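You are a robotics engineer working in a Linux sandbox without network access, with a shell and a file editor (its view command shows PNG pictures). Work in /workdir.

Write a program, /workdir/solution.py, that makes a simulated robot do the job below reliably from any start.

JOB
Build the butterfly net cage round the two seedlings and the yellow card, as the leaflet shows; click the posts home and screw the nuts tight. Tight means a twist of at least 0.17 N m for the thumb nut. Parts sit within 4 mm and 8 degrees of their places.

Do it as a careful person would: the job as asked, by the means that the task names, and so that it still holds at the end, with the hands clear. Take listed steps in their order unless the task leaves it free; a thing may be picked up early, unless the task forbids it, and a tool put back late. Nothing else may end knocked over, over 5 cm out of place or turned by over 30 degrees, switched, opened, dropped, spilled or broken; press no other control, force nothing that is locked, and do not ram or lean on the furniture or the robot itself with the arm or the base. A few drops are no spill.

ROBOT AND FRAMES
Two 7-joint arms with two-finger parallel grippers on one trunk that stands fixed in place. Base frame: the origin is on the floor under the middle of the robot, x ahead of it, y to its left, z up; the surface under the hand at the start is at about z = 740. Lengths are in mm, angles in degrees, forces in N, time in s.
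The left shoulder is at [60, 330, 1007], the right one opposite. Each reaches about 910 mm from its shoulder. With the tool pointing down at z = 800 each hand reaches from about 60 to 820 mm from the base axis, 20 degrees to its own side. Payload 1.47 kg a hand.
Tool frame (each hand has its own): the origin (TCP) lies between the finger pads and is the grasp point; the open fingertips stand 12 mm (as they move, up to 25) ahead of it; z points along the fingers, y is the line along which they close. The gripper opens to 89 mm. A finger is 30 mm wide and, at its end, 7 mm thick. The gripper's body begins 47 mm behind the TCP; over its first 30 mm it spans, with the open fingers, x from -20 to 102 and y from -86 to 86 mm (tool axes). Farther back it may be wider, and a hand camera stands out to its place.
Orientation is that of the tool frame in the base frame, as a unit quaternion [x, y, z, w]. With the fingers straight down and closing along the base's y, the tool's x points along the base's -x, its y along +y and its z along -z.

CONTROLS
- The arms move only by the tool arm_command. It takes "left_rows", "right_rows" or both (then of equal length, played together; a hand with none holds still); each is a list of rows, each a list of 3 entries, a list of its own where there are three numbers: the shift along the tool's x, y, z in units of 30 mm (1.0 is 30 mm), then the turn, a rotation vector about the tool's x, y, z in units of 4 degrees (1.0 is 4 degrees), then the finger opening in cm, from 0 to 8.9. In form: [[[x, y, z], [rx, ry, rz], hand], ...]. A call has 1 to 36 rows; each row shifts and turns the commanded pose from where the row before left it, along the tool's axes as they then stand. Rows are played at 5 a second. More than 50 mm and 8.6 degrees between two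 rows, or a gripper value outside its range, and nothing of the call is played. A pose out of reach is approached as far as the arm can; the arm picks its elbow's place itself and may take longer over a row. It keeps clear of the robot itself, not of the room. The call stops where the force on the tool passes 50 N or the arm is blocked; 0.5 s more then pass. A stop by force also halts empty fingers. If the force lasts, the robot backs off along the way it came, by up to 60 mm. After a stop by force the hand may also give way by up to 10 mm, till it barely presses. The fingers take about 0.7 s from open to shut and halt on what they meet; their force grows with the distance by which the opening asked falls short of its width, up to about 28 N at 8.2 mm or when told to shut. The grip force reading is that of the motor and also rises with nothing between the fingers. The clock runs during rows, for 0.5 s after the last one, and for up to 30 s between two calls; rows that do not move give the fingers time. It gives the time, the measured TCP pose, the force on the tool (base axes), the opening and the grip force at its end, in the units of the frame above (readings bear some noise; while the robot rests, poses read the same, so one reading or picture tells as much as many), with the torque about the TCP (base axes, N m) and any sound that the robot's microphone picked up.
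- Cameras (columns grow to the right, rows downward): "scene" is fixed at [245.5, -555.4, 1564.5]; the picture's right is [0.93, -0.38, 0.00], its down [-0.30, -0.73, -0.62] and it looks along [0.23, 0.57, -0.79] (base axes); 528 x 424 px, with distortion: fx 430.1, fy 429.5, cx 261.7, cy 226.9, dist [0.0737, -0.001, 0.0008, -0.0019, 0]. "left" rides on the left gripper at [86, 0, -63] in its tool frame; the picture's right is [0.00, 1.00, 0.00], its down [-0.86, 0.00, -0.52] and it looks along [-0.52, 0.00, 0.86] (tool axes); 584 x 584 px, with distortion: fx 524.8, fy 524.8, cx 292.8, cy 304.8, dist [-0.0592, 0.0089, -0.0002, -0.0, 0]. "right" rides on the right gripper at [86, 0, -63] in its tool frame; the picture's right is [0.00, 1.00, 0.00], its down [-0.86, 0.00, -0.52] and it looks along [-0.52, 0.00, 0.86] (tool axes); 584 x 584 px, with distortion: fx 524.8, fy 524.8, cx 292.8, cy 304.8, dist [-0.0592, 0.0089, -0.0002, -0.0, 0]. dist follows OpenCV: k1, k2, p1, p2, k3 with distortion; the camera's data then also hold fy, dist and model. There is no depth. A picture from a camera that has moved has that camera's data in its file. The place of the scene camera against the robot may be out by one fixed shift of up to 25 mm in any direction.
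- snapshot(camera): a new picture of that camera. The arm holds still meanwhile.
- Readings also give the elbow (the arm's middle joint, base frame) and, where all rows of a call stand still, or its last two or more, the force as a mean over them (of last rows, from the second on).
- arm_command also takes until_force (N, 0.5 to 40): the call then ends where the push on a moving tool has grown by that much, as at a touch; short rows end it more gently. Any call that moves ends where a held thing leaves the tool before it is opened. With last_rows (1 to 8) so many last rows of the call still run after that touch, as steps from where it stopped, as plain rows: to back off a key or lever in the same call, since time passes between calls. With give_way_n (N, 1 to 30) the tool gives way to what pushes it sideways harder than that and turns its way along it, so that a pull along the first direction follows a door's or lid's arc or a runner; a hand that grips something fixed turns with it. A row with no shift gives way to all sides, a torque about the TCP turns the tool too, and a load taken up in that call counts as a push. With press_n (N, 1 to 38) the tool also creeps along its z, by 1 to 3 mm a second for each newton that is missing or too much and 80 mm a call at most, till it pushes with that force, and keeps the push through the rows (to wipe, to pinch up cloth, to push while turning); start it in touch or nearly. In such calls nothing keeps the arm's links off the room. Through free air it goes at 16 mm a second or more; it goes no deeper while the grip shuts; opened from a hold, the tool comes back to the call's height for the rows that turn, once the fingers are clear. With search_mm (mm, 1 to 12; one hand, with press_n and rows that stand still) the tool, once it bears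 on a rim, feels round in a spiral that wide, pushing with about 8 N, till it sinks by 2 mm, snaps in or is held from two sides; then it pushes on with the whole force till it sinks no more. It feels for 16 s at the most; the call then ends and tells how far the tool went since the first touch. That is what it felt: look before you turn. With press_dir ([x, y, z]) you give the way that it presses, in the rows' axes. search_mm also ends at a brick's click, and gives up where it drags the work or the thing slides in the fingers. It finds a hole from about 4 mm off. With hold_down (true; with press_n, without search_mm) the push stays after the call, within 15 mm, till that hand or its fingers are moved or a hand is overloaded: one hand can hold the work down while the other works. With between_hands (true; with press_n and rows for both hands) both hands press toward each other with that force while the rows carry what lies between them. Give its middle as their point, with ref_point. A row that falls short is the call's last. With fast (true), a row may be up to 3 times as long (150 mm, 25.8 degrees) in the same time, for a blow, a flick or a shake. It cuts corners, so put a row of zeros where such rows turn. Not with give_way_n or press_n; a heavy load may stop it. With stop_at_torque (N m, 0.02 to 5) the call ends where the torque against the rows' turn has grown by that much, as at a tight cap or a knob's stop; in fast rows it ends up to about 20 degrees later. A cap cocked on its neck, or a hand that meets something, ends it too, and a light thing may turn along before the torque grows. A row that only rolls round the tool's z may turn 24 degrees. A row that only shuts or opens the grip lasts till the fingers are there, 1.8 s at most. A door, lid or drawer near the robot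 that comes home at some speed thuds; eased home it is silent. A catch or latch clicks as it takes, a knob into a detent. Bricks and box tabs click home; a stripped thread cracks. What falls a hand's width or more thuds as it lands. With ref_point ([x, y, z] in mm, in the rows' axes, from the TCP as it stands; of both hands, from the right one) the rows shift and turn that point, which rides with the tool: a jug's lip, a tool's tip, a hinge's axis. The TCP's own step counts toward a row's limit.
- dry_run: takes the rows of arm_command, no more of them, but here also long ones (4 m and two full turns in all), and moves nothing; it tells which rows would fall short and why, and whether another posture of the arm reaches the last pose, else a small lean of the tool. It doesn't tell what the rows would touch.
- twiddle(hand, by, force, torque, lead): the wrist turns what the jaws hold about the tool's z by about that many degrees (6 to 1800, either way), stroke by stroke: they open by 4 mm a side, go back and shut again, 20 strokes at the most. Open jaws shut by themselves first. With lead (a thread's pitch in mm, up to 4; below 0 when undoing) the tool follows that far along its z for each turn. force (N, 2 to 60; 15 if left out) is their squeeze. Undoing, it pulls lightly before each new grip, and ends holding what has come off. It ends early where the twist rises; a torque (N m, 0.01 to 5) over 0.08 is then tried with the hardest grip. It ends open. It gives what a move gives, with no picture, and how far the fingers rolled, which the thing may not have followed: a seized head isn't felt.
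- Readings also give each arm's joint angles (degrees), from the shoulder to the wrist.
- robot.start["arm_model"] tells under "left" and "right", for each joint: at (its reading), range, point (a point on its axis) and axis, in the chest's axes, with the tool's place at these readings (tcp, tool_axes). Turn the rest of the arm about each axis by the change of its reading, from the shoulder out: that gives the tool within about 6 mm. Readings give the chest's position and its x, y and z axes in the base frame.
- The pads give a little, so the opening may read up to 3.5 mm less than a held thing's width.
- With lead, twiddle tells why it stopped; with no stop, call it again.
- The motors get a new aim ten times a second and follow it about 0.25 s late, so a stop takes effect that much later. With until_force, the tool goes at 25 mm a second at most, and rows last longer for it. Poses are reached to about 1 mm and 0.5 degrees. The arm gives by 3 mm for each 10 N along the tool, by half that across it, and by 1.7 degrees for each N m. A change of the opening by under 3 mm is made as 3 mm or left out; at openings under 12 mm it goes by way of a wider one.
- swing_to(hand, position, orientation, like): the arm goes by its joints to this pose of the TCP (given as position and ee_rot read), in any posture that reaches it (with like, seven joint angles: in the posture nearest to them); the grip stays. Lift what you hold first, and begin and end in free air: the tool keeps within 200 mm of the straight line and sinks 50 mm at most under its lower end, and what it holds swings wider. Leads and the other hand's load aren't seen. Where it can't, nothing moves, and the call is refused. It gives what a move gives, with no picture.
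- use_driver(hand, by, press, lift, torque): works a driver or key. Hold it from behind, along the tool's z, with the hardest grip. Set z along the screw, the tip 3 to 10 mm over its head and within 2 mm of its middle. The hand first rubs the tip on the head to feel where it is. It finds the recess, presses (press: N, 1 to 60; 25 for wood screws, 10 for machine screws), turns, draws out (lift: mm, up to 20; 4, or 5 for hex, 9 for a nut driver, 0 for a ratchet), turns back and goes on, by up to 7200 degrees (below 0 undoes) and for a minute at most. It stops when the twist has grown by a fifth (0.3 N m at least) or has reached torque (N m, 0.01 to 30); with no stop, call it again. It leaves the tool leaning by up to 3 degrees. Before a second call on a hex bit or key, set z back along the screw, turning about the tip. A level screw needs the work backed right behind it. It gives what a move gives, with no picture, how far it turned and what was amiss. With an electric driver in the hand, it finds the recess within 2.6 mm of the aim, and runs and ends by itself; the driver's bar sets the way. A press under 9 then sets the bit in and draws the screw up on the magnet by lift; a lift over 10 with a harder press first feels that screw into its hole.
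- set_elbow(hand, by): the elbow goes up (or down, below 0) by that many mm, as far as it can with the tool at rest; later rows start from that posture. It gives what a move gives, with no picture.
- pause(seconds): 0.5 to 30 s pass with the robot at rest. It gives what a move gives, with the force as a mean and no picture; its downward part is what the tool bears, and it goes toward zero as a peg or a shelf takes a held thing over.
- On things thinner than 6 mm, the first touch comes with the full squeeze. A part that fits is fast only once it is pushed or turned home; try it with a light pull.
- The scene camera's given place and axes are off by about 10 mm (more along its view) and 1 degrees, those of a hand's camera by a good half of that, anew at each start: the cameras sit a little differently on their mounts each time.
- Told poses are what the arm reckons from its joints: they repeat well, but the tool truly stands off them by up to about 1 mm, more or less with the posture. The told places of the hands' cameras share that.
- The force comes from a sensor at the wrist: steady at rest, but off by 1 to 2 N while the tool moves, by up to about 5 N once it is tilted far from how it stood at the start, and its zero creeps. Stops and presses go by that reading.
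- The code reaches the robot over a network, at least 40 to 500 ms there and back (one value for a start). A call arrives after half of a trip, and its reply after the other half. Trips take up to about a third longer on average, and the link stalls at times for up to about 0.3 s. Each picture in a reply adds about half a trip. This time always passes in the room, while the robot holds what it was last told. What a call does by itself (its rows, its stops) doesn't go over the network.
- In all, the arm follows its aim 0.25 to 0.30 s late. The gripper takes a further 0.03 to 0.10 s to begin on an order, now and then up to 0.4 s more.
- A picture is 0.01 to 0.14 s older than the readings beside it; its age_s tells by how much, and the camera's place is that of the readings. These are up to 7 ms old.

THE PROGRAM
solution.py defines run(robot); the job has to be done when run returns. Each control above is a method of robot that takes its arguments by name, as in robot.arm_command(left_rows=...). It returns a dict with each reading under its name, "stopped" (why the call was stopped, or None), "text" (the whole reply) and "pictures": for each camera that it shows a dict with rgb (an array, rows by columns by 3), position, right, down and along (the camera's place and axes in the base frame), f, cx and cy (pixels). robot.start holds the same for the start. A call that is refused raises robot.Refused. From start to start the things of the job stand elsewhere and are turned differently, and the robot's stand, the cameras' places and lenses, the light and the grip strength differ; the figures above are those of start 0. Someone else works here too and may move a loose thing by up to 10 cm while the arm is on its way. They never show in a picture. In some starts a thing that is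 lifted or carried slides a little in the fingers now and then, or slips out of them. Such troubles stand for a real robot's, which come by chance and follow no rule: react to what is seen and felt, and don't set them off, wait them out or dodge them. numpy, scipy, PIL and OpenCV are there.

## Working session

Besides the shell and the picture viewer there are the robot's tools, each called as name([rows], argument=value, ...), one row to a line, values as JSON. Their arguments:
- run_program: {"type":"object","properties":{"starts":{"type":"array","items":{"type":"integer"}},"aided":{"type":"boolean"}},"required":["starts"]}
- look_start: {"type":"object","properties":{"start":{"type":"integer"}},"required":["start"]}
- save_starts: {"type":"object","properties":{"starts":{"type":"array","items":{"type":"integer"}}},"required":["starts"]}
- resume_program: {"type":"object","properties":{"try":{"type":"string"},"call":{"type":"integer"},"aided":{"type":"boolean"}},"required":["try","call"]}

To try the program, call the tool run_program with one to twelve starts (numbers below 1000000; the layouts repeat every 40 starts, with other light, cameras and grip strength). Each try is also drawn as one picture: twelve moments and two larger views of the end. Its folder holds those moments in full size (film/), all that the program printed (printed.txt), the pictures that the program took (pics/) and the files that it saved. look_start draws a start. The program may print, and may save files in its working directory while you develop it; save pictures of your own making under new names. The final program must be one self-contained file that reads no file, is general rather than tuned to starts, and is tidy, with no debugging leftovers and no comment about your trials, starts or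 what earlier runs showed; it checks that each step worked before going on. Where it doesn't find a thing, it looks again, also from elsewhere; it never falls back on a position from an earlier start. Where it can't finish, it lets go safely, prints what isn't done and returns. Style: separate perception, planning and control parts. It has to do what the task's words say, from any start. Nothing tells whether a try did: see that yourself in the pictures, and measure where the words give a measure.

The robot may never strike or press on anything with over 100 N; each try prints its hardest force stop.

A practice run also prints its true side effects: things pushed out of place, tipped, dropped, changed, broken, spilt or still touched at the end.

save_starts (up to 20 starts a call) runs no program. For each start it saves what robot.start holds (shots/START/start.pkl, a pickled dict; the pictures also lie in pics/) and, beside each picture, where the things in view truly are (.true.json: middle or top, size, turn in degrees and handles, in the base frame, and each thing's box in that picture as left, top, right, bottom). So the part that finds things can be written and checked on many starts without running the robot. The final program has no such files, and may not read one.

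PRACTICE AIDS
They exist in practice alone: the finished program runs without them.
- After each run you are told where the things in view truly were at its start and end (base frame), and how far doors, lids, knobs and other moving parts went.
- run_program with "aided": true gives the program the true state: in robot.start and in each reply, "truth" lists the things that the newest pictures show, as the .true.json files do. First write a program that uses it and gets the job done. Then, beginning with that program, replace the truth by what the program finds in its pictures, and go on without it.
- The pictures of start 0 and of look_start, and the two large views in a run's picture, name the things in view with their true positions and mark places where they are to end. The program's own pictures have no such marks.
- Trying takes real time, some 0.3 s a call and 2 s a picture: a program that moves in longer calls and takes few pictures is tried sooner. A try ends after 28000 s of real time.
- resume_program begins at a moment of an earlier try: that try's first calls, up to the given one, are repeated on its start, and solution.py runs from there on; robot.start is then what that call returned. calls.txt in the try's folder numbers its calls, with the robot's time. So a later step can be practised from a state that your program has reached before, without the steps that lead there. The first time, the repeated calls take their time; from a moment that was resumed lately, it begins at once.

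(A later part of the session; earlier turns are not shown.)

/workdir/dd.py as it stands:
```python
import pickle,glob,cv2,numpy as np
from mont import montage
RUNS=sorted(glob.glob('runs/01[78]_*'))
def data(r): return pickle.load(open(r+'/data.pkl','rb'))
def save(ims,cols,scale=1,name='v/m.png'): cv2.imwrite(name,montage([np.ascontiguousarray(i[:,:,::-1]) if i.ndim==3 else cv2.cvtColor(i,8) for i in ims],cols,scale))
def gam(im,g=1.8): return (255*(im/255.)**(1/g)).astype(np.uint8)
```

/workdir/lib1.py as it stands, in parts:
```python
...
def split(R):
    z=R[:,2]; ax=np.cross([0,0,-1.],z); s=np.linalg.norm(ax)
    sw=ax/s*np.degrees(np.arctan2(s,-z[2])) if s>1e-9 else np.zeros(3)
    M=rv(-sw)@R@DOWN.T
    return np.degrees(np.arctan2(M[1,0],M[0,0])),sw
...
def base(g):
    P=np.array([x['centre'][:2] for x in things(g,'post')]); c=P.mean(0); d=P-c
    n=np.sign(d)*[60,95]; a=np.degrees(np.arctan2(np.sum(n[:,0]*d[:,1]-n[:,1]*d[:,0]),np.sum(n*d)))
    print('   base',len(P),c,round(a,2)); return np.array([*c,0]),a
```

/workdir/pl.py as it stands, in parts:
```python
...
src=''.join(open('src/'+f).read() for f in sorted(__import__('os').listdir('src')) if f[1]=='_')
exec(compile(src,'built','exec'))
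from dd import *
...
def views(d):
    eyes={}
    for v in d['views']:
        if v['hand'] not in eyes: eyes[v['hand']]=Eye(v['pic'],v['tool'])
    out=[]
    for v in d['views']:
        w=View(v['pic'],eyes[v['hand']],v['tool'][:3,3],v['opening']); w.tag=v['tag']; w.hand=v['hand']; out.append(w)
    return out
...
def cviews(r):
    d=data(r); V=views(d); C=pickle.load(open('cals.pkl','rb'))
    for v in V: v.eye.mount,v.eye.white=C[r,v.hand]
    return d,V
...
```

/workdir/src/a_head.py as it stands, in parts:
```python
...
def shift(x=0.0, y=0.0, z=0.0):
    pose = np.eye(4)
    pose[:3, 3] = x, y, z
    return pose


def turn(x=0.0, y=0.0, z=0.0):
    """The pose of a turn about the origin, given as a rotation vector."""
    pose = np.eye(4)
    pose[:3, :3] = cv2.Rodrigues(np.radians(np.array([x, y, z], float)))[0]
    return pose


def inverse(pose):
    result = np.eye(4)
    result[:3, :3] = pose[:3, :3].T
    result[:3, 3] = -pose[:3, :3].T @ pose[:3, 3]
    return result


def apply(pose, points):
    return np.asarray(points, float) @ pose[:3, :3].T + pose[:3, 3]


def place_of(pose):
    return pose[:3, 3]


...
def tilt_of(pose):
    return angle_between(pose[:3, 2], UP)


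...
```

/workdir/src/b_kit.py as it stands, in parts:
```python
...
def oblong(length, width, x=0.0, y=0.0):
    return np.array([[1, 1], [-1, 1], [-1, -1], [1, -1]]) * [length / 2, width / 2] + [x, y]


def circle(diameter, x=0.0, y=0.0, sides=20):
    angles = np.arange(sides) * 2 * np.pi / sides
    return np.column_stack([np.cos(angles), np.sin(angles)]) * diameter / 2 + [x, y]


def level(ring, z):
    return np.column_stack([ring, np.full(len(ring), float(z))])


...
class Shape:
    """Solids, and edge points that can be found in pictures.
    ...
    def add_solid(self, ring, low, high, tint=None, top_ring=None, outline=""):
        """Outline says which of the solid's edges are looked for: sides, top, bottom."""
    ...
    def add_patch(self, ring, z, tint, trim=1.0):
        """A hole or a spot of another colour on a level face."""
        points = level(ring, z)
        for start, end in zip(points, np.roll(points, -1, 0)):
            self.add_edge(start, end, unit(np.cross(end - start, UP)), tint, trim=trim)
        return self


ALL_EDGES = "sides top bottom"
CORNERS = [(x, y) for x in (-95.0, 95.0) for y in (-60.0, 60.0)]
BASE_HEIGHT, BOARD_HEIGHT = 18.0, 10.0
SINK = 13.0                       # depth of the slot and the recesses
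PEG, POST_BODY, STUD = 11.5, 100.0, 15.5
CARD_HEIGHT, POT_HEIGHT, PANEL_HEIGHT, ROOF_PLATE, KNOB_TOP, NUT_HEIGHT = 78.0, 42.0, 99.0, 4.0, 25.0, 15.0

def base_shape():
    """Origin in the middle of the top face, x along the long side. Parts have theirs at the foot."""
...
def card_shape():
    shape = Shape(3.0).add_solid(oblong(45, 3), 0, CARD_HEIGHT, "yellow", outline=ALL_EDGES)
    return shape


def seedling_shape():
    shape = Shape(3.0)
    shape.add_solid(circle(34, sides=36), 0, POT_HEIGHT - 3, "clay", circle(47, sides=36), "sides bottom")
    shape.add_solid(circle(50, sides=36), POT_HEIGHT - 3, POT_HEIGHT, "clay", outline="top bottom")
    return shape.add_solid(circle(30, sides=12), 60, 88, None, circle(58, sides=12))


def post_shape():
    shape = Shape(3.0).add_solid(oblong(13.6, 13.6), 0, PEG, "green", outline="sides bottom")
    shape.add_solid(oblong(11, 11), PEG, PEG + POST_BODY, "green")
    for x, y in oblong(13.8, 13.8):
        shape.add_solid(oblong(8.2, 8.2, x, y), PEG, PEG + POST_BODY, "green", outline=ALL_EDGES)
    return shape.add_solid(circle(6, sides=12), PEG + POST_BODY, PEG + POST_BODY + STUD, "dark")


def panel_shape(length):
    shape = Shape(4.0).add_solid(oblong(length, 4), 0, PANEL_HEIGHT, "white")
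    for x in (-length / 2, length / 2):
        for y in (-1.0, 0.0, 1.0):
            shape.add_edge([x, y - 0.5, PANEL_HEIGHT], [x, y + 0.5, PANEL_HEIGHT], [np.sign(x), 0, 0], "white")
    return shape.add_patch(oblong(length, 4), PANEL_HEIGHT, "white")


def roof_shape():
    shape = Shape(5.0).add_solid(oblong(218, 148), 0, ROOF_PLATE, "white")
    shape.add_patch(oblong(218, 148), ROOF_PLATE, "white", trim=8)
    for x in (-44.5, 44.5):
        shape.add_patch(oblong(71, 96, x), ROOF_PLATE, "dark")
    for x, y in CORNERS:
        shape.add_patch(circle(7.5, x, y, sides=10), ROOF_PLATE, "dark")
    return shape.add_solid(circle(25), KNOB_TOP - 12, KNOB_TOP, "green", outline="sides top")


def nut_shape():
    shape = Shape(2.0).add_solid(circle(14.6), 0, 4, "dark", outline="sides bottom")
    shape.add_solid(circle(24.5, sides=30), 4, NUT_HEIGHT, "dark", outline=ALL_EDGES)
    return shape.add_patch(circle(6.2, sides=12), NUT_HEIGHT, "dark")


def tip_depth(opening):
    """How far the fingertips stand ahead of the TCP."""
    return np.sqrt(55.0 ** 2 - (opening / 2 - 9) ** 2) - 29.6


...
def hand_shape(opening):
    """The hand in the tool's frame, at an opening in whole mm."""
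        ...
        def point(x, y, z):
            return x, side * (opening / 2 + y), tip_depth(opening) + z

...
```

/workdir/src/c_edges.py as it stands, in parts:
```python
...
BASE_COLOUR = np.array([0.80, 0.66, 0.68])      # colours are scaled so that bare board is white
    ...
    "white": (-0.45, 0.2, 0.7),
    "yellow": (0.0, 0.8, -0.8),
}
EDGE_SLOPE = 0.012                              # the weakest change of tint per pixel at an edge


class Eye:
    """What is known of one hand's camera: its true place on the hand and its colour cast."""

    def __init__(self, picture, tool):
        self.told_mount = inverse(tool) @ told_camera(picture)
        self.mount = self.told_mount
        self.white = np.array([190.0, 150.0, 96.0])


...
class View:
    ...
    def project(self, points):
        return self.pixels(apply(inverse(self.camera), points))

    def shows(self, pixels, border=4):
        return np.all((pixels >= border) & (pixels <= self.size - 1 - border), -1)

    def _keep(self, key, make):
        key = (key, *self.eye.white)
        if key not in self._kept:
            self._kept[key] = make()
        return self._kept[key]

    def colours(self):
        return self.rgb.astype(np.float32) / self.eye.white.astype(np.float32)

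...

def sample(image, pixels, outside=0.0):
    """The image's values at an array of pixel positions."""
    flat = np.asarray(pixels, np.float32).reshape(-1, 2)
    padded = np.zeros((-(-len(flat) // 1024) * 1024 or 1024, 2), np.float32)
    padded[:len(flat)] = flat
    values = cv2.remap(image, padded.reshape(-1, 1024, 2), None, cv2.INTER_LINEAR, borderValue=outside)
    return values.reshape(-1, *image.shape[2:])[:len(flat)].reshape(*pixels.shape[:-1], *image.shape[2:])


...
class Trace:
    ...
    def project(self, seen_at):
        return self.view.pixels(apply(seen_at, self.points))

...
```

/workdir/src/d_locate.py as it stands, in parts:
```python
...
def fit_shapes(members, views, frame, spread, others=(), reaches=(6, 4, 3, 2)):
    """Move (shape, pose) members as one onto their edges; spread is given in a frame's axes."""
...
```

View /workdir/v/m.png

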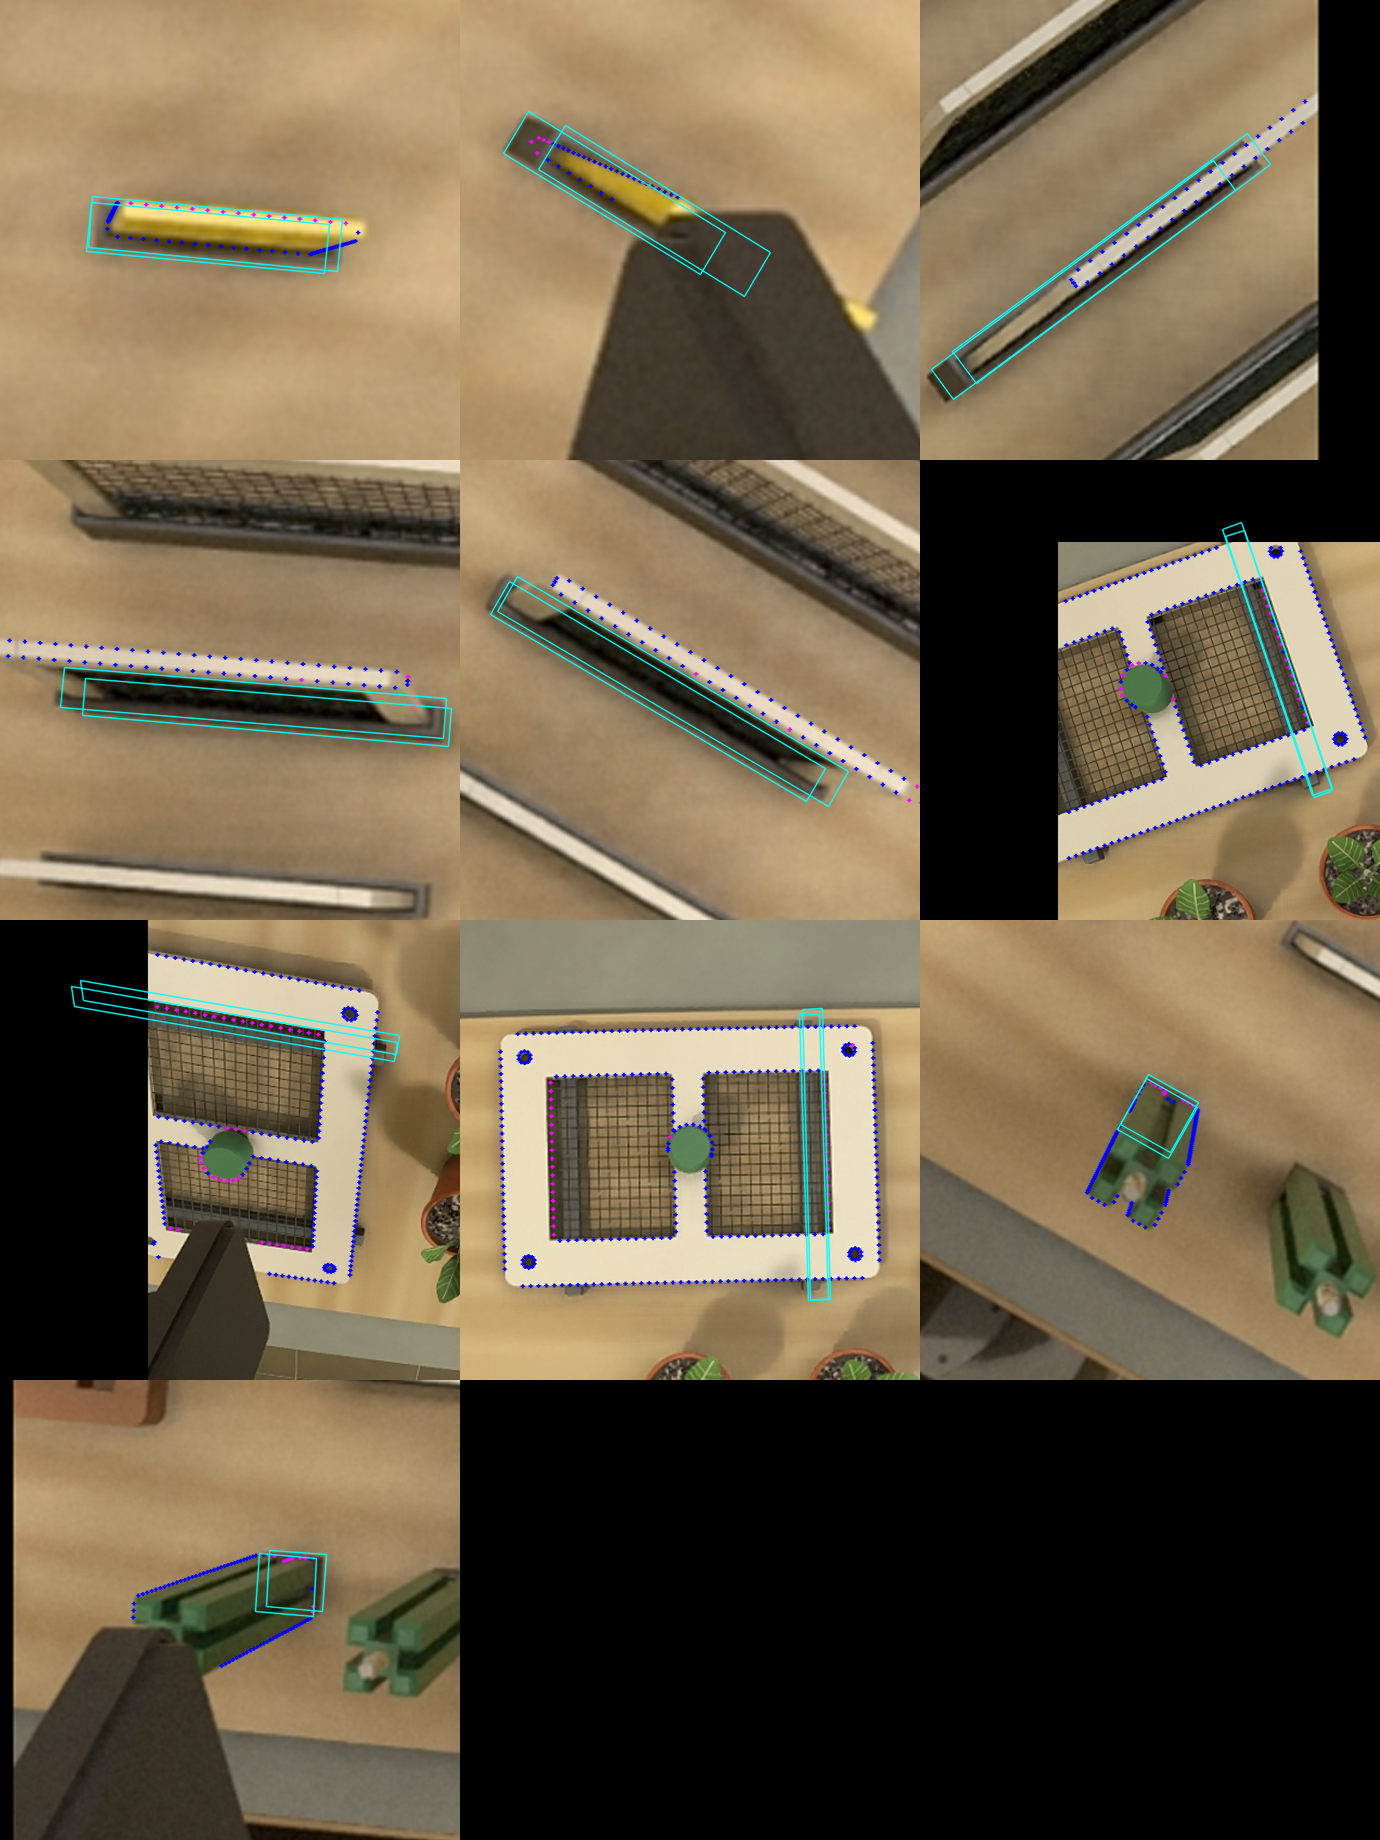

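```bash
cd /workdir; cat > t8.py <<'E'
from pl import *
SH={'card':card_shape(),'seedling':seedling_shape(),'post':post_shape(),'short':panel_shape(108),'long':panel_shape(178),'roof':roof_shape(),'nut':nut_shape()}
res={}
for r in RUNS:
  d,V=cviews(r)
  for t in d['things']:
    k=[k for k in SH if k in t['name']]
    if not k or t['tilt']>0: continue
    k=k[0]; P=shift(*t['centre'][:2],t['foot_top_z'][0])@turn(z=t['yaw']); c=np.array(t['centre'],float)
    vs=[v for v in V if v.shows(v.project(c),40) and v.project(c)[1]<400 and apply(inverse(v.camera),c)[2]<470]
    for v in vs:
        f=fit_shapes([(SH[k],P)],[v],shift(*c),[1.5,1.5,0,0,0,2*(k not in('nut','seedling'))],reaches=(6,5,4))
        T=f.traces[0]; m=f.misses*apply(f.seen[0],T.points)[:,2]/524.8; p=T.points; a=np.abs(p); rr=np.hypot(p[:,0],p[:,1]); ok=np.abs(m)<2.5
        res.setdefault(k+' share',[]).append(f.share)
        G={'roof':dict(ox=a[:,0]>108,oy=a[:,1]>73,wo=a[:,0]==80,wi=a[:,0]==9,wy=a[:,1]==48,hole=(a[:,0]>88)&(a[:,0]<102)&(a[:,1]<66)&(a[:,1]>54),knobtop=p[:,2]==25,knobside=(p[:,2]<25)&(p[:,2]>5)),
           'nut':dict(top=(p[:,2]==15)&(rr>10),hole=rr<4,side=(p[:,2]>4)&(p[:,2]<15),bot=(p[:,2]==4)&(rr>10),boss=p[:,2]<4),
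           'seedling':dict(top=p[:,2]==42,lip=p[:,2]==39,hi=(p[:,2]<39)&(p[:,2]>20),lo=(p[:,2]<20)&(p[:,2]>0),bot=p[:,2]==0),
           'post':dict(top=p[:,2]==111.5,side=(p[:,2]<111.5)&(p[:,2]>12),bot=p[:,2]==11.5),
           'card':dict(top=(p[:,2]==78)&(a[:,0]<22),end=(p[:,2]==78)&(a[:,0]>22),side=(p[:,2]<78)&(p[:,2]>25)),
           'short':dict(side=a[:,0]<53.9,end=a[:,0]>53.9),'long':dict(side=a[:,0]<88.9,end=a[:,0]>88.9)}[k]
        for n,s in G.items(): res.setdefault(k+' '+n,[]).extend(m[s&ok])
for k in sorted(res): print(k,len(res[k]),np.percentile(res[k],[10,50,90]) if len(res[k]) else '')
E
python3 t8.py
```

```text
card end 12 [-1.19 -0.12  2.08]
card share 16 [0.75 0.81 0.93]
card side 568 [-0.23  0.04  0.32]
card top 212 [-2.38 -1.36  1.25]
long end 193 [-0.3  -0.13 -0.  ]
long share 48 [0.94 0.99 1.  ]
long side 3687 [-0.06  0.03  0.17]
nut boss 0 
nut bot 1278 [-0.39 -0.13  0.2 ]
nut hole 1116 [-0.19  0.08  0.23]
nut share 93 [0.94 0.98 1.  ]
nut side 1105 [-0.24 -0.02  0.2 ]
nut top 1485 [-0.36 -0.13  0.19]
post bot 99 [0.4  1.2  1.56]
post share 10 [0.84 0.86 0.92]
post side 765 [-0.45 -0.11  0.09]
post top 133 [-0.31 -0.01  0.23]
roof hole 1174 [-0.48 -0.05  0.27]
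roof knobside 179 [-0.41 -0.04  1.03]
roof knobtop 455 [-1.31 -0.58  0.74]
roof ox 1682 [-0.2  -0.    0.13]
roof oy 3023 [-0.06  0.09  0.27]
roof share 45 [0.83 0.86 0.88]
roof wi 1398 [-0.71 -0.27 -0.03]
roof wo 646 [1.54 2.32 2.47]
roof wy 2157 [-0.56 -0.35 -0.19]
seedling bot 489 [-0.05  0.04  0.16]
seedling hi 6 [-0.35 -0.21 -0.15]
seedling lip 579 [-0.38  0.06  0.6 ]
seedling lo 387 [-0.18 -0.06  0.04]
seedling share 75 [0.42 0.56 0.69]
seedling top 1284 [-0.1   1.13  2.12]
short end 268 [-1.02 -0.15  0.09]
short share 50 [0.69 0.92 1.  ]
short side 2572 [-0.03  0.13  0.49]
```

```bash
cd /workdir; sed -i 's/"yellow": (0.0, 0.8, -0.8)/"yellow": (-0.45, 1.2, -0.55)/' src/c_edges.py; sed -i 's/for x in (-44.5, 44.5):/for x in (-45.75, 45.75):/; s/oblong(71, 96, x)/oblong(73, 95.4, x)/; s/circle(25), KNOB/circle(24.6), KNOB/' src/b_kit.py; sed -i 's/wo=a\[:,0\]==80,wi=a\[:,0\]==9,wy=a\[:,1\]==48/wo=a[:,0]==82.25,wi=a[:,0]==9.25,wy=a[:,1]==47.7/' t8.py; python3 t8.py | grep -E "card|roof"; python3 t7.py runs/018_start66 seedling nut card
```

```text
card end 12 [-0.65 -0.24 -0.03]
card share 16 [0.81 1.   1.  ]
card side 558 [-0.21 -0.01  0.17]
card top 218 [-0.24 -0.01  0.2 ]
roof hole 1173 [-0.46 -0.06  0.27]
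roof knobside 177 [-0.16  0.15  1.27]
roof knobtop 455 [-1.11 -0.42  0.84]
roof ox 1682 [-0.25 -0.02  0.15]
roof oy 3023 [-0.07  0.08  0.27]
roof share 45 [0.95 0.97 0.99]
roof wi 1430 [-0.48 -0.03  0.18]
roof wo 1228 [0.04 0.29 0.47]
roof wy 2301 [-0.26 -0.06  0.08]
card [0.68 0.37 0.  ] 1.0
card [ 1.08 -0.37  0.  ] 0.8571428571428571
seedling [-0.83  0.82  0.  ] 0.4166666666666667
seedling [-0.13 -0.2   0.  ] 0.7647058823529411
seedling [0.26 0.74 0.  ] 0.6862745098039216
nut [1.86 0.55 0.  ] 1.0
nut [2.   0.07 0.  ] 1.0
nut [0.6  0.25 0.  ] 1.0
```

View /workdir/v/m.png

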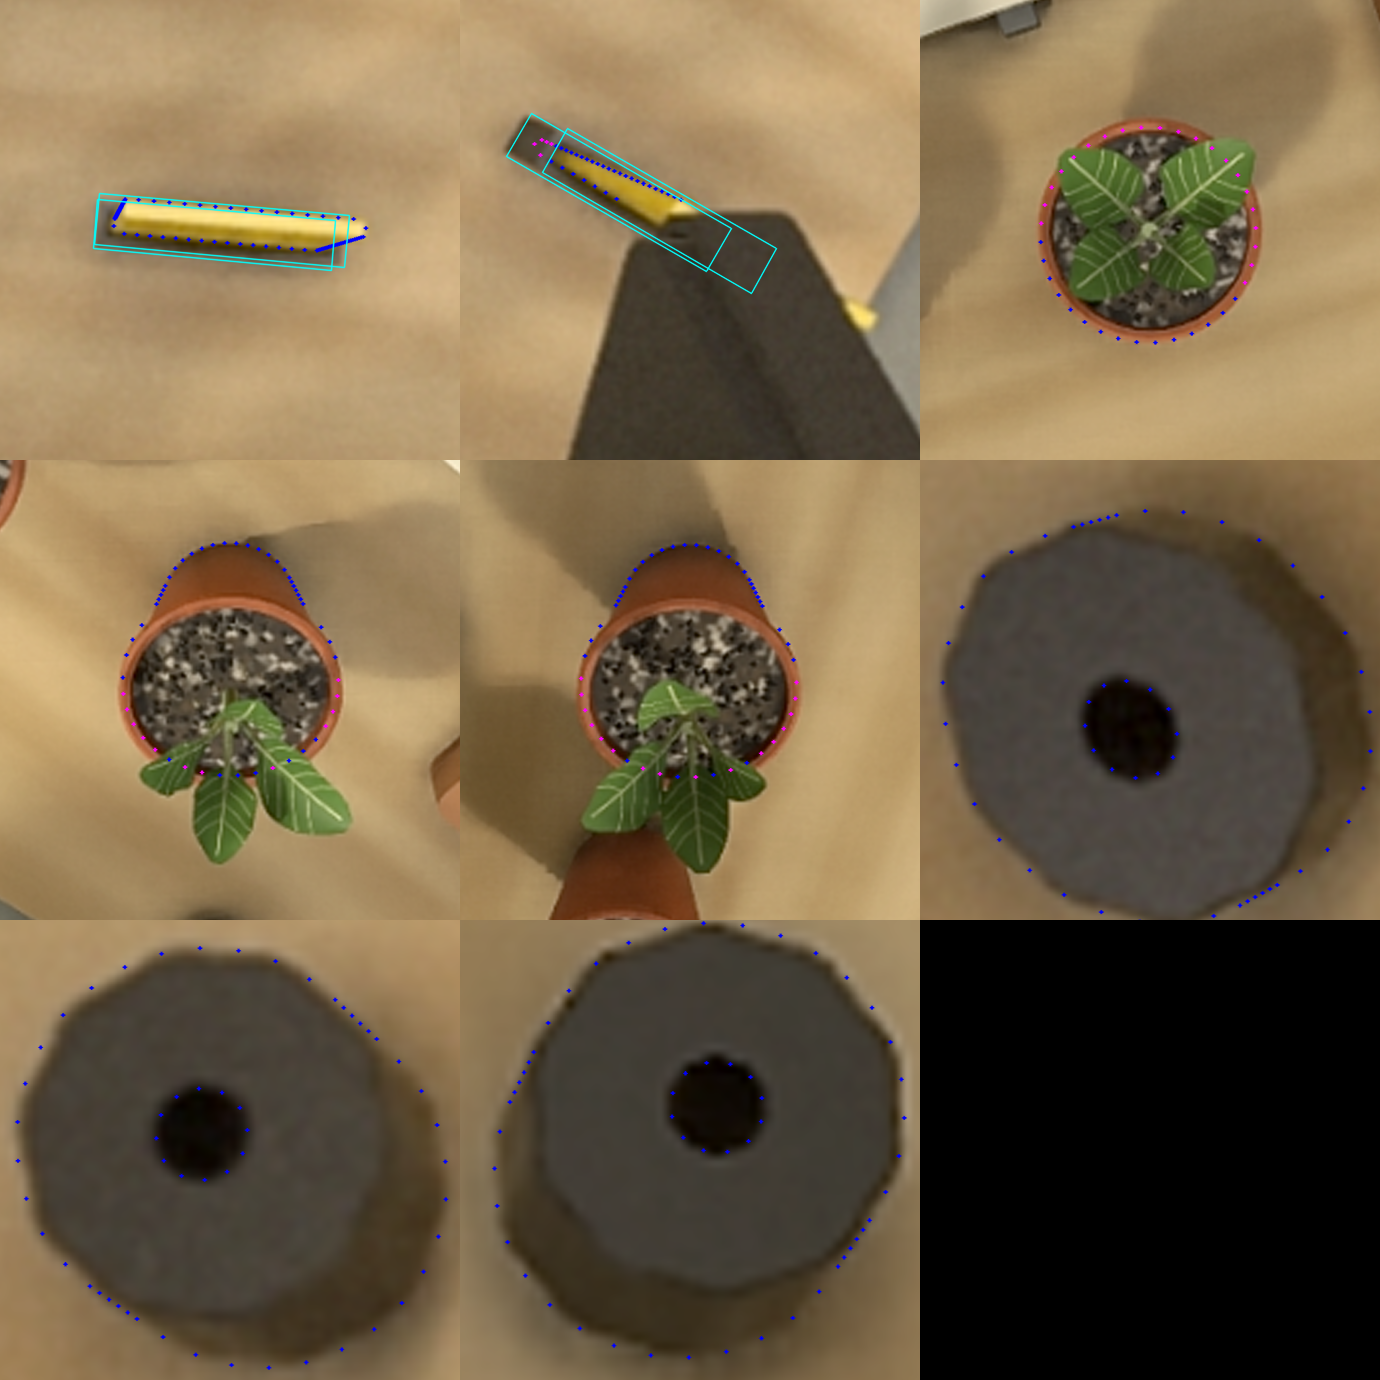

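```bash
cd /workdir; cat > t9.py <<'E'
from pl import *
def pot(H,lip,D,Dw):
    shape = Shape(3.0)
    shape.add_solid(circle(34, sides=36), 0, H - lip, "clay", circle(Dw, sides=36), "sides bottom")
    return shape.add_solid(circle(D, sides=36), H - lip, H, "clay", outline="top bottom")
cases=[]
for r in RUNS:
  d,V=cviews(r)
  for t in d['things']:
    if 'seed' not in t['name'] or t['tilt']>0: continue
    P=shift(*t['centre'][:2],t['foot_top_z'][0]); c=np.array(t['centre'],float)
    cases+=[(v,P,c) for v in V if v.shows(v.project(c),40) and v.project(c)[1]<400 and apply(inverse(v.camera),c)[2]<400]
for H,lip,D,Dw in [(H,l,D,Dw) for H in (44,45,46,47) for l,D,Dw in ((2,50,48),(3,50,48),(3,50.6,48))]:
    S=pot(H,lip,D,Dw); o={}
    for v,P,c in cases:
        f=fit_shapes([(S,P)],[v],shift(*c),[1.5,1.5,0,0,0,0]); T=f.traces[0]; m=f.misses*apply(f.seen[0],T.points)[:,2]/524.8; p=T.points; ok=np.abs(m)<2
        o.setdefault('s',[]).append(f.share)
        for n,s in dict(top=p[:,2]==H,lip=p[:,2]==H-lip,side=(p[:,2]<H-lip)&(p[:,2]>0),bot=p[:,2]==0).items(): o.setdefault(n,[]).extend(m[s&ok])
    print(H,lip,D,{k:np.percentile(v,[20,50,80]) for k,v in o.items()})
E
python3 t9.py
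```

```text
44 2 50 {'s': array([0.45, 0.64, 0.67]), 'top': array([-0.02,  0.62,  1.  ]), 'lip': array([0.19, 0.41, 0.59]), 'side': array([-0.2 , -0.1 , -0.02]), 'bot': array([-0.03,  0.02,  0.09])}
44 3 50 {'s': array([0.46, 0.64, 0.67]), 'top': array([-0.02,  0.61,  1.01]), 'lip': array([0.02, 0.24, 0.52]), 'side': array([-0.26, -0.13, -0.03]), 'bot': array([-0.03,  0.03,  0.09])}
44 3 50.6 {'s': array([0.56, 0.68, 0.71]), 'top': array([0.08, 0.59, 1.03]), 'lip': array([-0.21, -0.01,  0.2 ]), 'side': array([-0.2 , -0.11, -0.02]), 'bot': array([-0.  ,  0.05,  0.12])}
45 2 50 {'s': array([0.47, 0.62, 0.65]), 'top': array([0.1 , 0.78, 1.05]), 'lip': array([0.41, 0.56, 0.67]), 'side': array([-0.12, -0.05,  0.  ]), 'bot': array([-0.03,  0.03,  0.09])}
45 3 50 {'s': array([0.47, 0.64, 0.67]), 'top': array([0.11, 0.78, 1.06]), 'lip': array([0.2 , 0.41, 0.6 ]), 'side': array([-0.19, -0.09, -0.02]), 'bot': array([-0.03,  0.03,  0.09])}
45 3 50.6 {'s': array([0.58, 0.72, 0.76]), 'top': array([0.19, 0.6 , 0.9 ]), 'lip': array([-0.04,  0.1 ,  0.26]), 'side': array([-0.18, -0.08, -0.01]), 'bot': array([-0.03,  0.03,  0.1 ])}
46 2 50 {'s': array([0.5 , 0.59, 0.73]), 'top': array([0.18, 0.68, 0.85]), 'lip': array([0.56, 0.69, 0.77]), 'side': array([-0.08, -0.02,  0.04]), 'bot': array([-0.05,  0.01,  0.07])}
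46 3 50 {'s': array([0.5 , 0.64, 0.75]), 'top': array([0.17, 0.67, 0.85]), 'lip': array([0.42, 0.56, 0.68]), 'side': array([-0.12, -0.05,  0.01]), 'bot': array([-0.02,  0.03,  0.1 ])}
46 3 50.6 {'s': array([0.64, 0.83, 0.89]), 'top': array([0.15, 0.41, 0.64]), 'lip': array([0.12, 0.25, 0.37]), 'side': array([-0.13, -0.05,  0.  ]), 'bot': array([-0.04,  0.02,  0.09])}
47 2 50 {'s': array([0.53, 0.75, 0.79]), 'top': array([0.11, 0.45, 0.66]), 'lip': array([0.61, 0.77, 0.91]), 'side': array([-0.04,  0.03,  0.11]), 'bot': array([-0.06, -0.  ,  0.06])}
47 3 50 {'s': array([0.53, 0.75, 0.82]), 'top': array([0.11, 0.45, 0.66]), 'lip': array([0.57, 0.69, 0.78]), 'side': array([-0.07, -0.01,  0.05]), 'bot': array([-0.03,  0.02,  0.09])}
47 3 50.6 {'s': array([0.75, 0.86, 0.89]), 'top': array([0.03, 0.22, 0.41]), 'lip': array([0.27, 0.39, 0.46]), 'side': array([-0.09, -0.02,  0.03]), 'bot': array([-0.04,  0.01,  0.07])}
```

```bash
cd /workdir; python3 - <<'E'
s=open('src/b_kit.py').read()
s=s.replace('78.0, 42.0, 99.0','78.0, 47.0, 99.0')
s=s.replace('''0, POT_HEIGHT - 3, "clay", circle(47, sides=36)''','''0, POT_HEIGHT - 4, "clay", circle(48, sides=36)''').replace('circle(50, sides=36), POT_HEIGHT - 3,','circle(51, sides=36), POT_HEIGHT - 4,')
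s=s.replace('''    return shape.add_patch(circle(6.2, sides=12), NUT_HEIGHT, "dark")''','''    for z in (0, NUT_HEIGHT):
        shape.add_patch(circle(6.3, sides=12), z, "dark")
    return shape''').replace('circle(24.5, sides=30)','circle(24.3, sides=30)')
s=s.replace('''    shape = Shape(3.0).add_solid(oblong(45, 3), 0, CARD_HEIGHT, "yellow", outline=ALL_EDGES)
    return shape''','''    return Shape(3.0).add_solid(oblong(45, 3), 0, CARD_HEIGHT, "yellow", outline=ALL_EDGES)''')
s=s.replace('oblong(73, 95.4, x)','oblong(73.3, 95.4, x)').replace('(-45.75, 45.75)','(-45.9, 45.9)')
a=s.index('def tip_depth')
s=s[:a]+'''def block(ring, low, high):
    return Shape().add_solid(ring, low, high, "dark")


@dataclass(frozen=True, eq=False)
class Look:
    """How a part that stands or lies in some way looks from above."""
    mark: str                   # the colour that gives it away,
    outline: np.ndarray         # the area that has this colour
    height: float               # and that area's height over the ground
    period: float               # the least turn that leaves the outline the same; 0 if round
    poses: tuple                # the part's possible poses, from the ground under the outline
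    hole: np.ndarray = None


@dataclass(frozen=True, eq=False)
class Kind:
    name: str
    shape: Shape
    period: float               # the least turn about its axis that leaves it the same; 0 if round
    middle: float               # the height of its middle
    looks: tuple
    holder: Shape = None        # what it stands in before it is used


def tumbled(middle, height, tilts):
    """Poses of a part that is tilted in any direction, with its middle at a height."""
    return tuple(shift(z=height) @ turn(z=yaw) @ turn(y=tilt) @ shift(z=-middle)
                 for tilt in tilts for yaw in range(0, 360, 30 if 0 < tilt < 180 else 360))


def panel_kind(name, length):
    look = Look("white", oblong(length, 4), PANEL_HEIGHT, 180, (shift(),))
    return Kind(name, panel_shape(length), 180, 50, (look,), block(oblong(length + 8, 12), 0, 22))


BASE = Kind("base", base_shape(), 180, 0, (Look("wood", oblong(230, 160), BASE_HEIGHT, 180, (shift(z=BASE_HEIGHT),)),))
CARD = Kind("yellow card", card_shape(), 180, 39,
            (Look("yellow", oblong(45, 4), 55, 180, (shift(),)),), block(oblong(53, 11), 0, 22))
SEEDLING = Kind("seedling", seedling_shape(), 0, 26, (
    Look("clay", circle(52), POT_HEIGHT, 0, (shift(),), circle(44)),
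    Look("clay", np.array([[23, 25], [-23, 17], [-23, -17], [23, -25]]), 22, 360,
         (shift(2, 0, 21) @ turn(y=80) @ shift(z=-26),))))
POST = Kind("corner post", post_shape(), 90, 62,
            (Look("green", oblong(22, 22), PEG + POST_BODY, 90, (shift(z=1),)),), block(oblong(23, 23), -1, 10.5))
SHORT_PANEL, LONG_PANEL = panel_kind("short panel", 108), panel_kind("long panel", 178)
ROOF = Kind("roof", roof_shape(), 180, 2, (Look("white", oblong(218, 148), 12, 180, (shift(z=8),), oblong(165, 95)),),
            block(oblong(12, 174, 68), -8, 0).add_solid(oblong(12, 174, -68), -8, 0, "dark"))
NUT = Kind("thumb nut", nut_shape(), 0, 9,
           (Look("grey", circle(23), 11, 0, (shift(), *tumbled(9, 10, (25, 55, 90, 135, 180)))),))

LEAFLET = [                     # what goes where on the base, in the order of the leaflet's steps
    (CARD, [shift(z=-SINK) @ turn(z=90)]),
    (SEEDLING, [shift(x, 0, -SINK) for x in (-47, 47)]),
    (POST, [shift(x, y, -PEG) for x, y in CORNERS]),
    (SHORT_PANEL, [shift(x) @ turn(z=90) for x in (-95, 95)]),
    (LONG_PANEL, [shift(0, y) for y in (-60, 60)]),
    (ROOF, [shift(z=POST_BODY)]),
    (NUT, [shift(x, y, POST_BODY + ROOF_PLATE) for x, y in CORNERS]),
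]


'''+s[a:]
open('src/b_kit.py','w').write(s)

s=open('src/c_edges.py').read()
s=s.replace('''EDGE_SLOPE = 0.012 ''','''MARKS = {                                       # how far a colour is that of a kind of thing, 0 to 1
    "wood": lambda r, g, b: ramp(g / r, 1.15, 0.65),
    "board": lambda r, g, b: ramp(abs(g / r - 1.02), 0.13, 0.08) * ramp(b / g, 1.27, 1.17) * ramp(g, 0.45, 0.6),
    "yellow": lambda r, g, b: ramp(b / g, 0.92, 0.7) * ramp(g / r, 0.85, 0.95) * ramp(g, 0.5, 0.7),
    "clay": lambda r, g, b: ramp(g / r, 0.82, 0.68),
    "green": lambda r, g, b: ramp(g / r, 1.3, 1.65),
    "white": lambda r, g, b: ramp(b, 1.2, 1.55),
    "grey": lambda r, g, b: ramp(g, 0.65, 0.48) * ramp(b / g, 0.9, 1.05),
}
EDGE_SLOPE = 0.012 ''').replace('''class Eye:''','''def ramp(values, nought, one):
    return np.clip((values - nought) / (one - nought), 0, 1)


class Eye:''').replace('''

def sample(''','''
    def marked(self, mark):
        return self._keep(mark, lambda: MARKS[mark](*cv2.split(cv2.blur(self.colours(), (2, 2)) + 0.01)))

    def unhidden(self):
        """1 where the picture shows the room, 0 where it shows the fingers."""
        mask = np.ones(self.rgb.shape[:2], np.float32)
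        for solid in hand_shape(round(self.opening)).solids:
            if solid.tint:
                hull = cv2.convexHull(np.int32(self.pixels(apply(inverse(self.eye.mount), solid.corners))))
                cv2.fillConvexPoly(mask, hull, 0)
        return cv2.erode(mask, np.ones((9, 9)))


def sample(''').replace("cv2.blur(self.colours(), (2, 2))","cv2.GaussianBlur(self.colours(), (3, 3), 0.6)")
open('src/c_edges.py','w').write(s)
E
cat > src/bz_.txt <<'E'
E
rm src/bz_.txt
cat > src/c_0scene.py <<'E'


# ======================================================================================
# The scene: what is known of the things on the table
# ======================================================================================

CELL, MAP_CORNER, MAP_SIZE = 2.0, np.array([100.0, -750.0]), (460, 760)     # maps are seen from above


def cells(points):
    """Column and row of points on a map."""
    return (np.asarray(points)[..., :2] - MAP_CORNER) / CELL


def blank_map(value=0.0):
    return np.full(MAP_SIZE[::-1], value, np.float32)


def paint(chart, points, value):
    cv2.fillConvexPoly(chart, cv2.convexHull(np.int32(np.round(cells(points) * 16))), float(value), shift=4)


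def disc(radius):
    size = 2 * int(round(radius / CELL)) + 1
    return cv2.getStructuringElement(cv2.MORPH_ELLIPSE, (size, size))


@dataclass(eq=False)
class Part:
    kind: Kind
    pose: np.ndarray

    @property
    def middle(self):
        return apply(self.pose, [0, 0, self.kind.middle])


@dataclass
class Scene:
    base: np.ndarray
    board: np.ndarray = None                        # the corners of its top
    holders: list = field(default_factory=list)     # (shape, pose)
    loose: list = field(default_factory=list)       # parts that are still to be used
    built: list = field(default_factory=list)       # (kind, seat on the base)

    @property
    def board_height(self):
        return self.board[0, 2]

    def inside_board(self, point):
        """How far inside the board's edge a point lies."""
        return cv2.pointPolygonTest(np.float32(self.board[:, :2]), (float(point[0]), float(point[1])), True)

    def ground(self, point):
        return self.board_height - (BOARD_HEIGHT if self.inside_board(point) < 0 else 0)

    def cage(self):
        return [(BASE.shape, self.base)] + [(kind.shape, self.base @ seat) for kind, seat in self.built]

    def around_cage(self, without=None):
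        return self.holders + [(part.kind.shape, part.pose) for part in self.loose if part is not without]

    def things(self, without=None):
        return self.cage() + self.around_cage(without)

    def work_area(self, margin):
        chart = blank_map()
        paint(chart, self.board, 1)
        return cv2.dilate(chart, disc(margin))
E
cat > src/d_zfind.py <<'E'


def top_view(views, mark, z):
    """A colour mark on the level z, seen from above: its mean over the views that show a place."""
    columns, rows = np.meshgrid(*map(np.arange, MAP_SIZE))
    points = level(np.column_stack([columns.ravel(), rows.ravel()]) * CELL + MAP_CORNER, z)
    total, count = blank_map(), blank_map()
    for view in views:
        pixels, unhidden = view.project(points).reshape(*total.shape, 2), view.unhidden()
        total += sample(view.marked(mark) * unhidden, pixels)
        count += sample(unhidden, pixels)
    return total / np.maximum(count, 0.5)


def spots(chart, look, count, least):
    """Level poses at which a look's outline fits the marks on a map best."""
    reach = int(np.linalg.norm(look.outline, axis=1).max() / CELL) + 6
    best, yaws = blank_map(-1), blank_map()
    for yaw in np.arange(0, max(look.period, 1), np.clip(150 / reach, 3, 12)):
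        def filled(ring):
            points = apply(turn(z=yaw), level(ring, 0))[:, :2] / CELL + reach
            return cv2.fillConvexPoly(np.zeros((2 * reach + 1,) * 2, np.float32), np.int32(points * 16), 1, shift=4)

        inside = filled(look.outline) - (0 if look.hole is None else filled(look.hole))
        around = cv2.dilate(inside, disc(8)) - cv2.dilate(inside, disc(2))
        score = cv2.filter2D(chart, -1, inside / inside.sum() - around / around.sum())
        yaws[score > best] = yaw
        best = np.maximum(best, score)
    for _ in range(count):
        _, score, _, (column, row) = cv2.minMaxLoc(best)
        if score < least:
            return
        yield shift(*(MAP_CORNER + CELL * np.array([column, row]))) @ turn(z=yaws[row, column])
        cv2.circle(best, (column, row), 10, -1, -1)


def views_of(point, views, count=3):
    """The nearest views that show a point."""
    def shows(view):
        pixel = view.project(point)
        return view.shows(pixel, 15) and sample(view.unhidden(), pixel) > 0.5

    return sorted(filter(shows, views), key=lambda view: np.linalg.norm(place_of(view.camera) - point))[:count]


def fit_part(part, views, scene, guess=None, free=False, reaches=(8, 5, 3, 2)):
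    """Fit a loose part near a guess. Unless free, it keeps its height and its tilt."""
    guess = Part(part.kind, part.pose if guess is None else guess)
    spread = [6, 6, 4 * free, 12 * free, 12 * free, 6 * bool(part.kind.period or free)]
    fit = fit_shapes([(part.kind.shape, guess.pose)], views, shift(*guess.middle), spread, scene.things(part), reaches)
    return fit.move @ guess.pose, fit


def best_pose(part, views, scene, guesses):
    """The best of the fits from several guesses; the first is taken at once if it is good."""
    results = []
    for guess in guesses:
        results.append(fit_part(part, views, scene, guess, free=tilt_of(guess) > 1 and len(views) > 1))
        if results[0][1].share > 0.88:
            break
    return max(results, key=lambda result: result[1].share)


def find_parts(kind, views, scene, count):
    """Up to so many parts of a kind that are not in the scene yet."""
    unclaimed = scene.work_area(75)
    for shape, pose in scene.things():
        for solid in shape.solids:
            if solid.tint:
                paint(unclaimed, apply(pose, solid.corners), 0)
    found = []
    for look in kind.looks:
        chart = top_view(views, look.mark, scene.board_height + look.height) * unclaimed
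        for spot in spots(chart, look, 2 * count + 3, 0.2):
            spot[2, 3] = scene.ground(place_of(spot))
            part = Part(kind, spot @ look.poses[0])
            near = views_of(part.middle, views)
            if near:
                part.pose, fit = best_pose(part, near, scene, [spot @ pose for pose in look.poses])
                if DEBUG: print("   ", kind.name, part.middle, round(tilt_of(part.pose)), len(near), fit.matched, round(fit.share, 2))
                if fit.share > 0.6 and fit.matched > 20:
                    found.append((fit.share, part))
    parts = []
    for _, part in sorted(found, key=lambda entry: -entry[0]):
        if all(np.linalg.norm(part.middle - other.middle) > 15 for other in parts):
            parts.append(part)
    return parts[:count]


def find_base(view, table_height):
    """The base's rough pose, or None. Its colour tells the camera's colour cast."""
    look = BASE.looks[0]
    chart = top_view([view], look.mark, table_height + BOARD_HEIGHT + look.height)
    patch = level(np.array([(x, y) for x in range(-100, 101, 10) for y in (-40, -30, 30, 40)]), 0)
    for spot in spots(chart, look, 4, 0.05):
        guess = shift(z=table_height + BOARD_HEIGHT) @ spot @ look.poses[0]
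        view.eye.white = np.maximum(np.median(sample(view.rgb, view.project(apply(guess, patch))), 0), 1) / BASE_COLOUR
        fit = fit_shapes([(BASE.shape, guess)], [view], guess, [10, 10, 20, 0, 0, 4], reaches=(12, 8, 5, 3, 2))
        if fit.share > 0.6 and fit.matched > 200:
            return fit.move @ guess
    return None


def find_board(views, base):
    """The corners of the top of the board that the base stands on."""
    z = base[2, 3] - BASE_HEIGHT
    chart = cv2.morphologyEx(np.uint8(top_view(views, "board", z) > 0.45), cv2.MORPH_OPEN, disc(6))
    paint(chart, apply(base, level(oblong(250, 180), 0)), 1)
    labels = cv2.connectedComponents(chart)[1]
    column, row = np.int32(cells(place_of(base)))
    points = np.argwhere(labels == labels[row, column])[:, ::-1]
    return level(cv2.boxPoints(cv2.minAreaRect(np.float32(points))) * CELL + MAP_CORNER, z)
E
sed -i 's/^exec(compile/DEBUG=False\nexec(compile/' pl.py
cat > t10.py <<'E'
from pl import *
import time,pl
pl.DEBUG='-v' in sys.argv
for r in RUNS:
    if len(sys.argv)>1 and r[-2:] not in sys.argv: continue
    d=data(r); t0=time.time(); o=[]
    for v in views(d):
        if v.tag=='overview':
            b=find_base(v,740); o.append(None if b is None else (b[:3,3]-d['base']).round().tolist())
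    d,V=cviews(r); V=[v for v in V if v.tag in('overview','survey','cal')]
    S=Scene(shift(*d['base'])@turn(z=90)); S.board=find_board(V,S.base); B=[t for t in d['things'] if 'board' in t['name']][0]
    print(r[-2:],o,'board',S.board.mean(0)[:2]-B['centre'][:2],np.ptp(S.board,axis=0)[1::-1]-B['size'][:2])
    for kind,key,n in ((ROOF,'roof',1),(LONG_PANEL,'long',2),(SHORT_PANEL,'short',2),(CARD,'card',1),(POST,'post',4),(SEEDLING,'seed',2),(NUT,'nut',4)):
        P=find_parts(kind,V,S,n); S.loose+=P; S.holders+=[(kind.holder,p.pose) for p in P if kind.holder]
        for t in d['things']:
            if key in t['name']:
                h={'roof':12.5,'long':49.5,'short':49.5,'card':39,'post':63.5,'seed':44,'nut':7.5}[key]
                e=[(np.linalg.norm(apply(p.pose,[0,0,h])-t['centre']),tilt_of(p.pose)) for p in P]; e=min(e) if e else (999,0)
                if e[0]>2.5 or abs(e[1]-t['tilt'])>8: print('    BAD',key,t['centre'],t['tilt'],np.array(e))
    print('   ',round(time.time()-t0,1),'s')
E
python3 t10.py
```

```text
Traceback (most recent call last):
  File "/workdir/t10.py", line 11, in <module>
    S=Scene(shift(*d['base'])@turn(z=90)); S.board=find_board(V,S.base); B=[t for t in d['things'] if 'board' in t['name']][0]
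                                                                           ~~~~~~~~~~~~~~~~~~~~~~~~~~~~~~~~~~~~~~~~~~~~~~~~^^^
IndexError: list index out of range
```

```bash
cd /workdir; sed -i "s/B=\[t for t in d\['things'\] if 'board' in t\['name'\]\]\[0\]/B=([t for t in d['things'] if 'board' in t['name']]+[dict(centre=d['base'],size=[0,0])])[0]/" t10.py; python3 t10.py
```

```text
69 [[-0.0, 3.0, 3.0], [1.0, -6.0, 19.0]] board [-21.  -0.] [860. 350.]Traceback (most recent call last):
  File "/workdir/t10.py", line 14, in <module>
    P=find_parts(kind,V,S,n); S.loose+=P; S.holders+=[(kind.holder,p.pose) for p in P if kind.holder]
  File "built", line 806, in find_parts
  File "built", line 772, in views_of
  File "built", line 770, in shows
  File "built", line 555, in sample
TypeError: reshape() takes exactly 1 argument (0 given)
```

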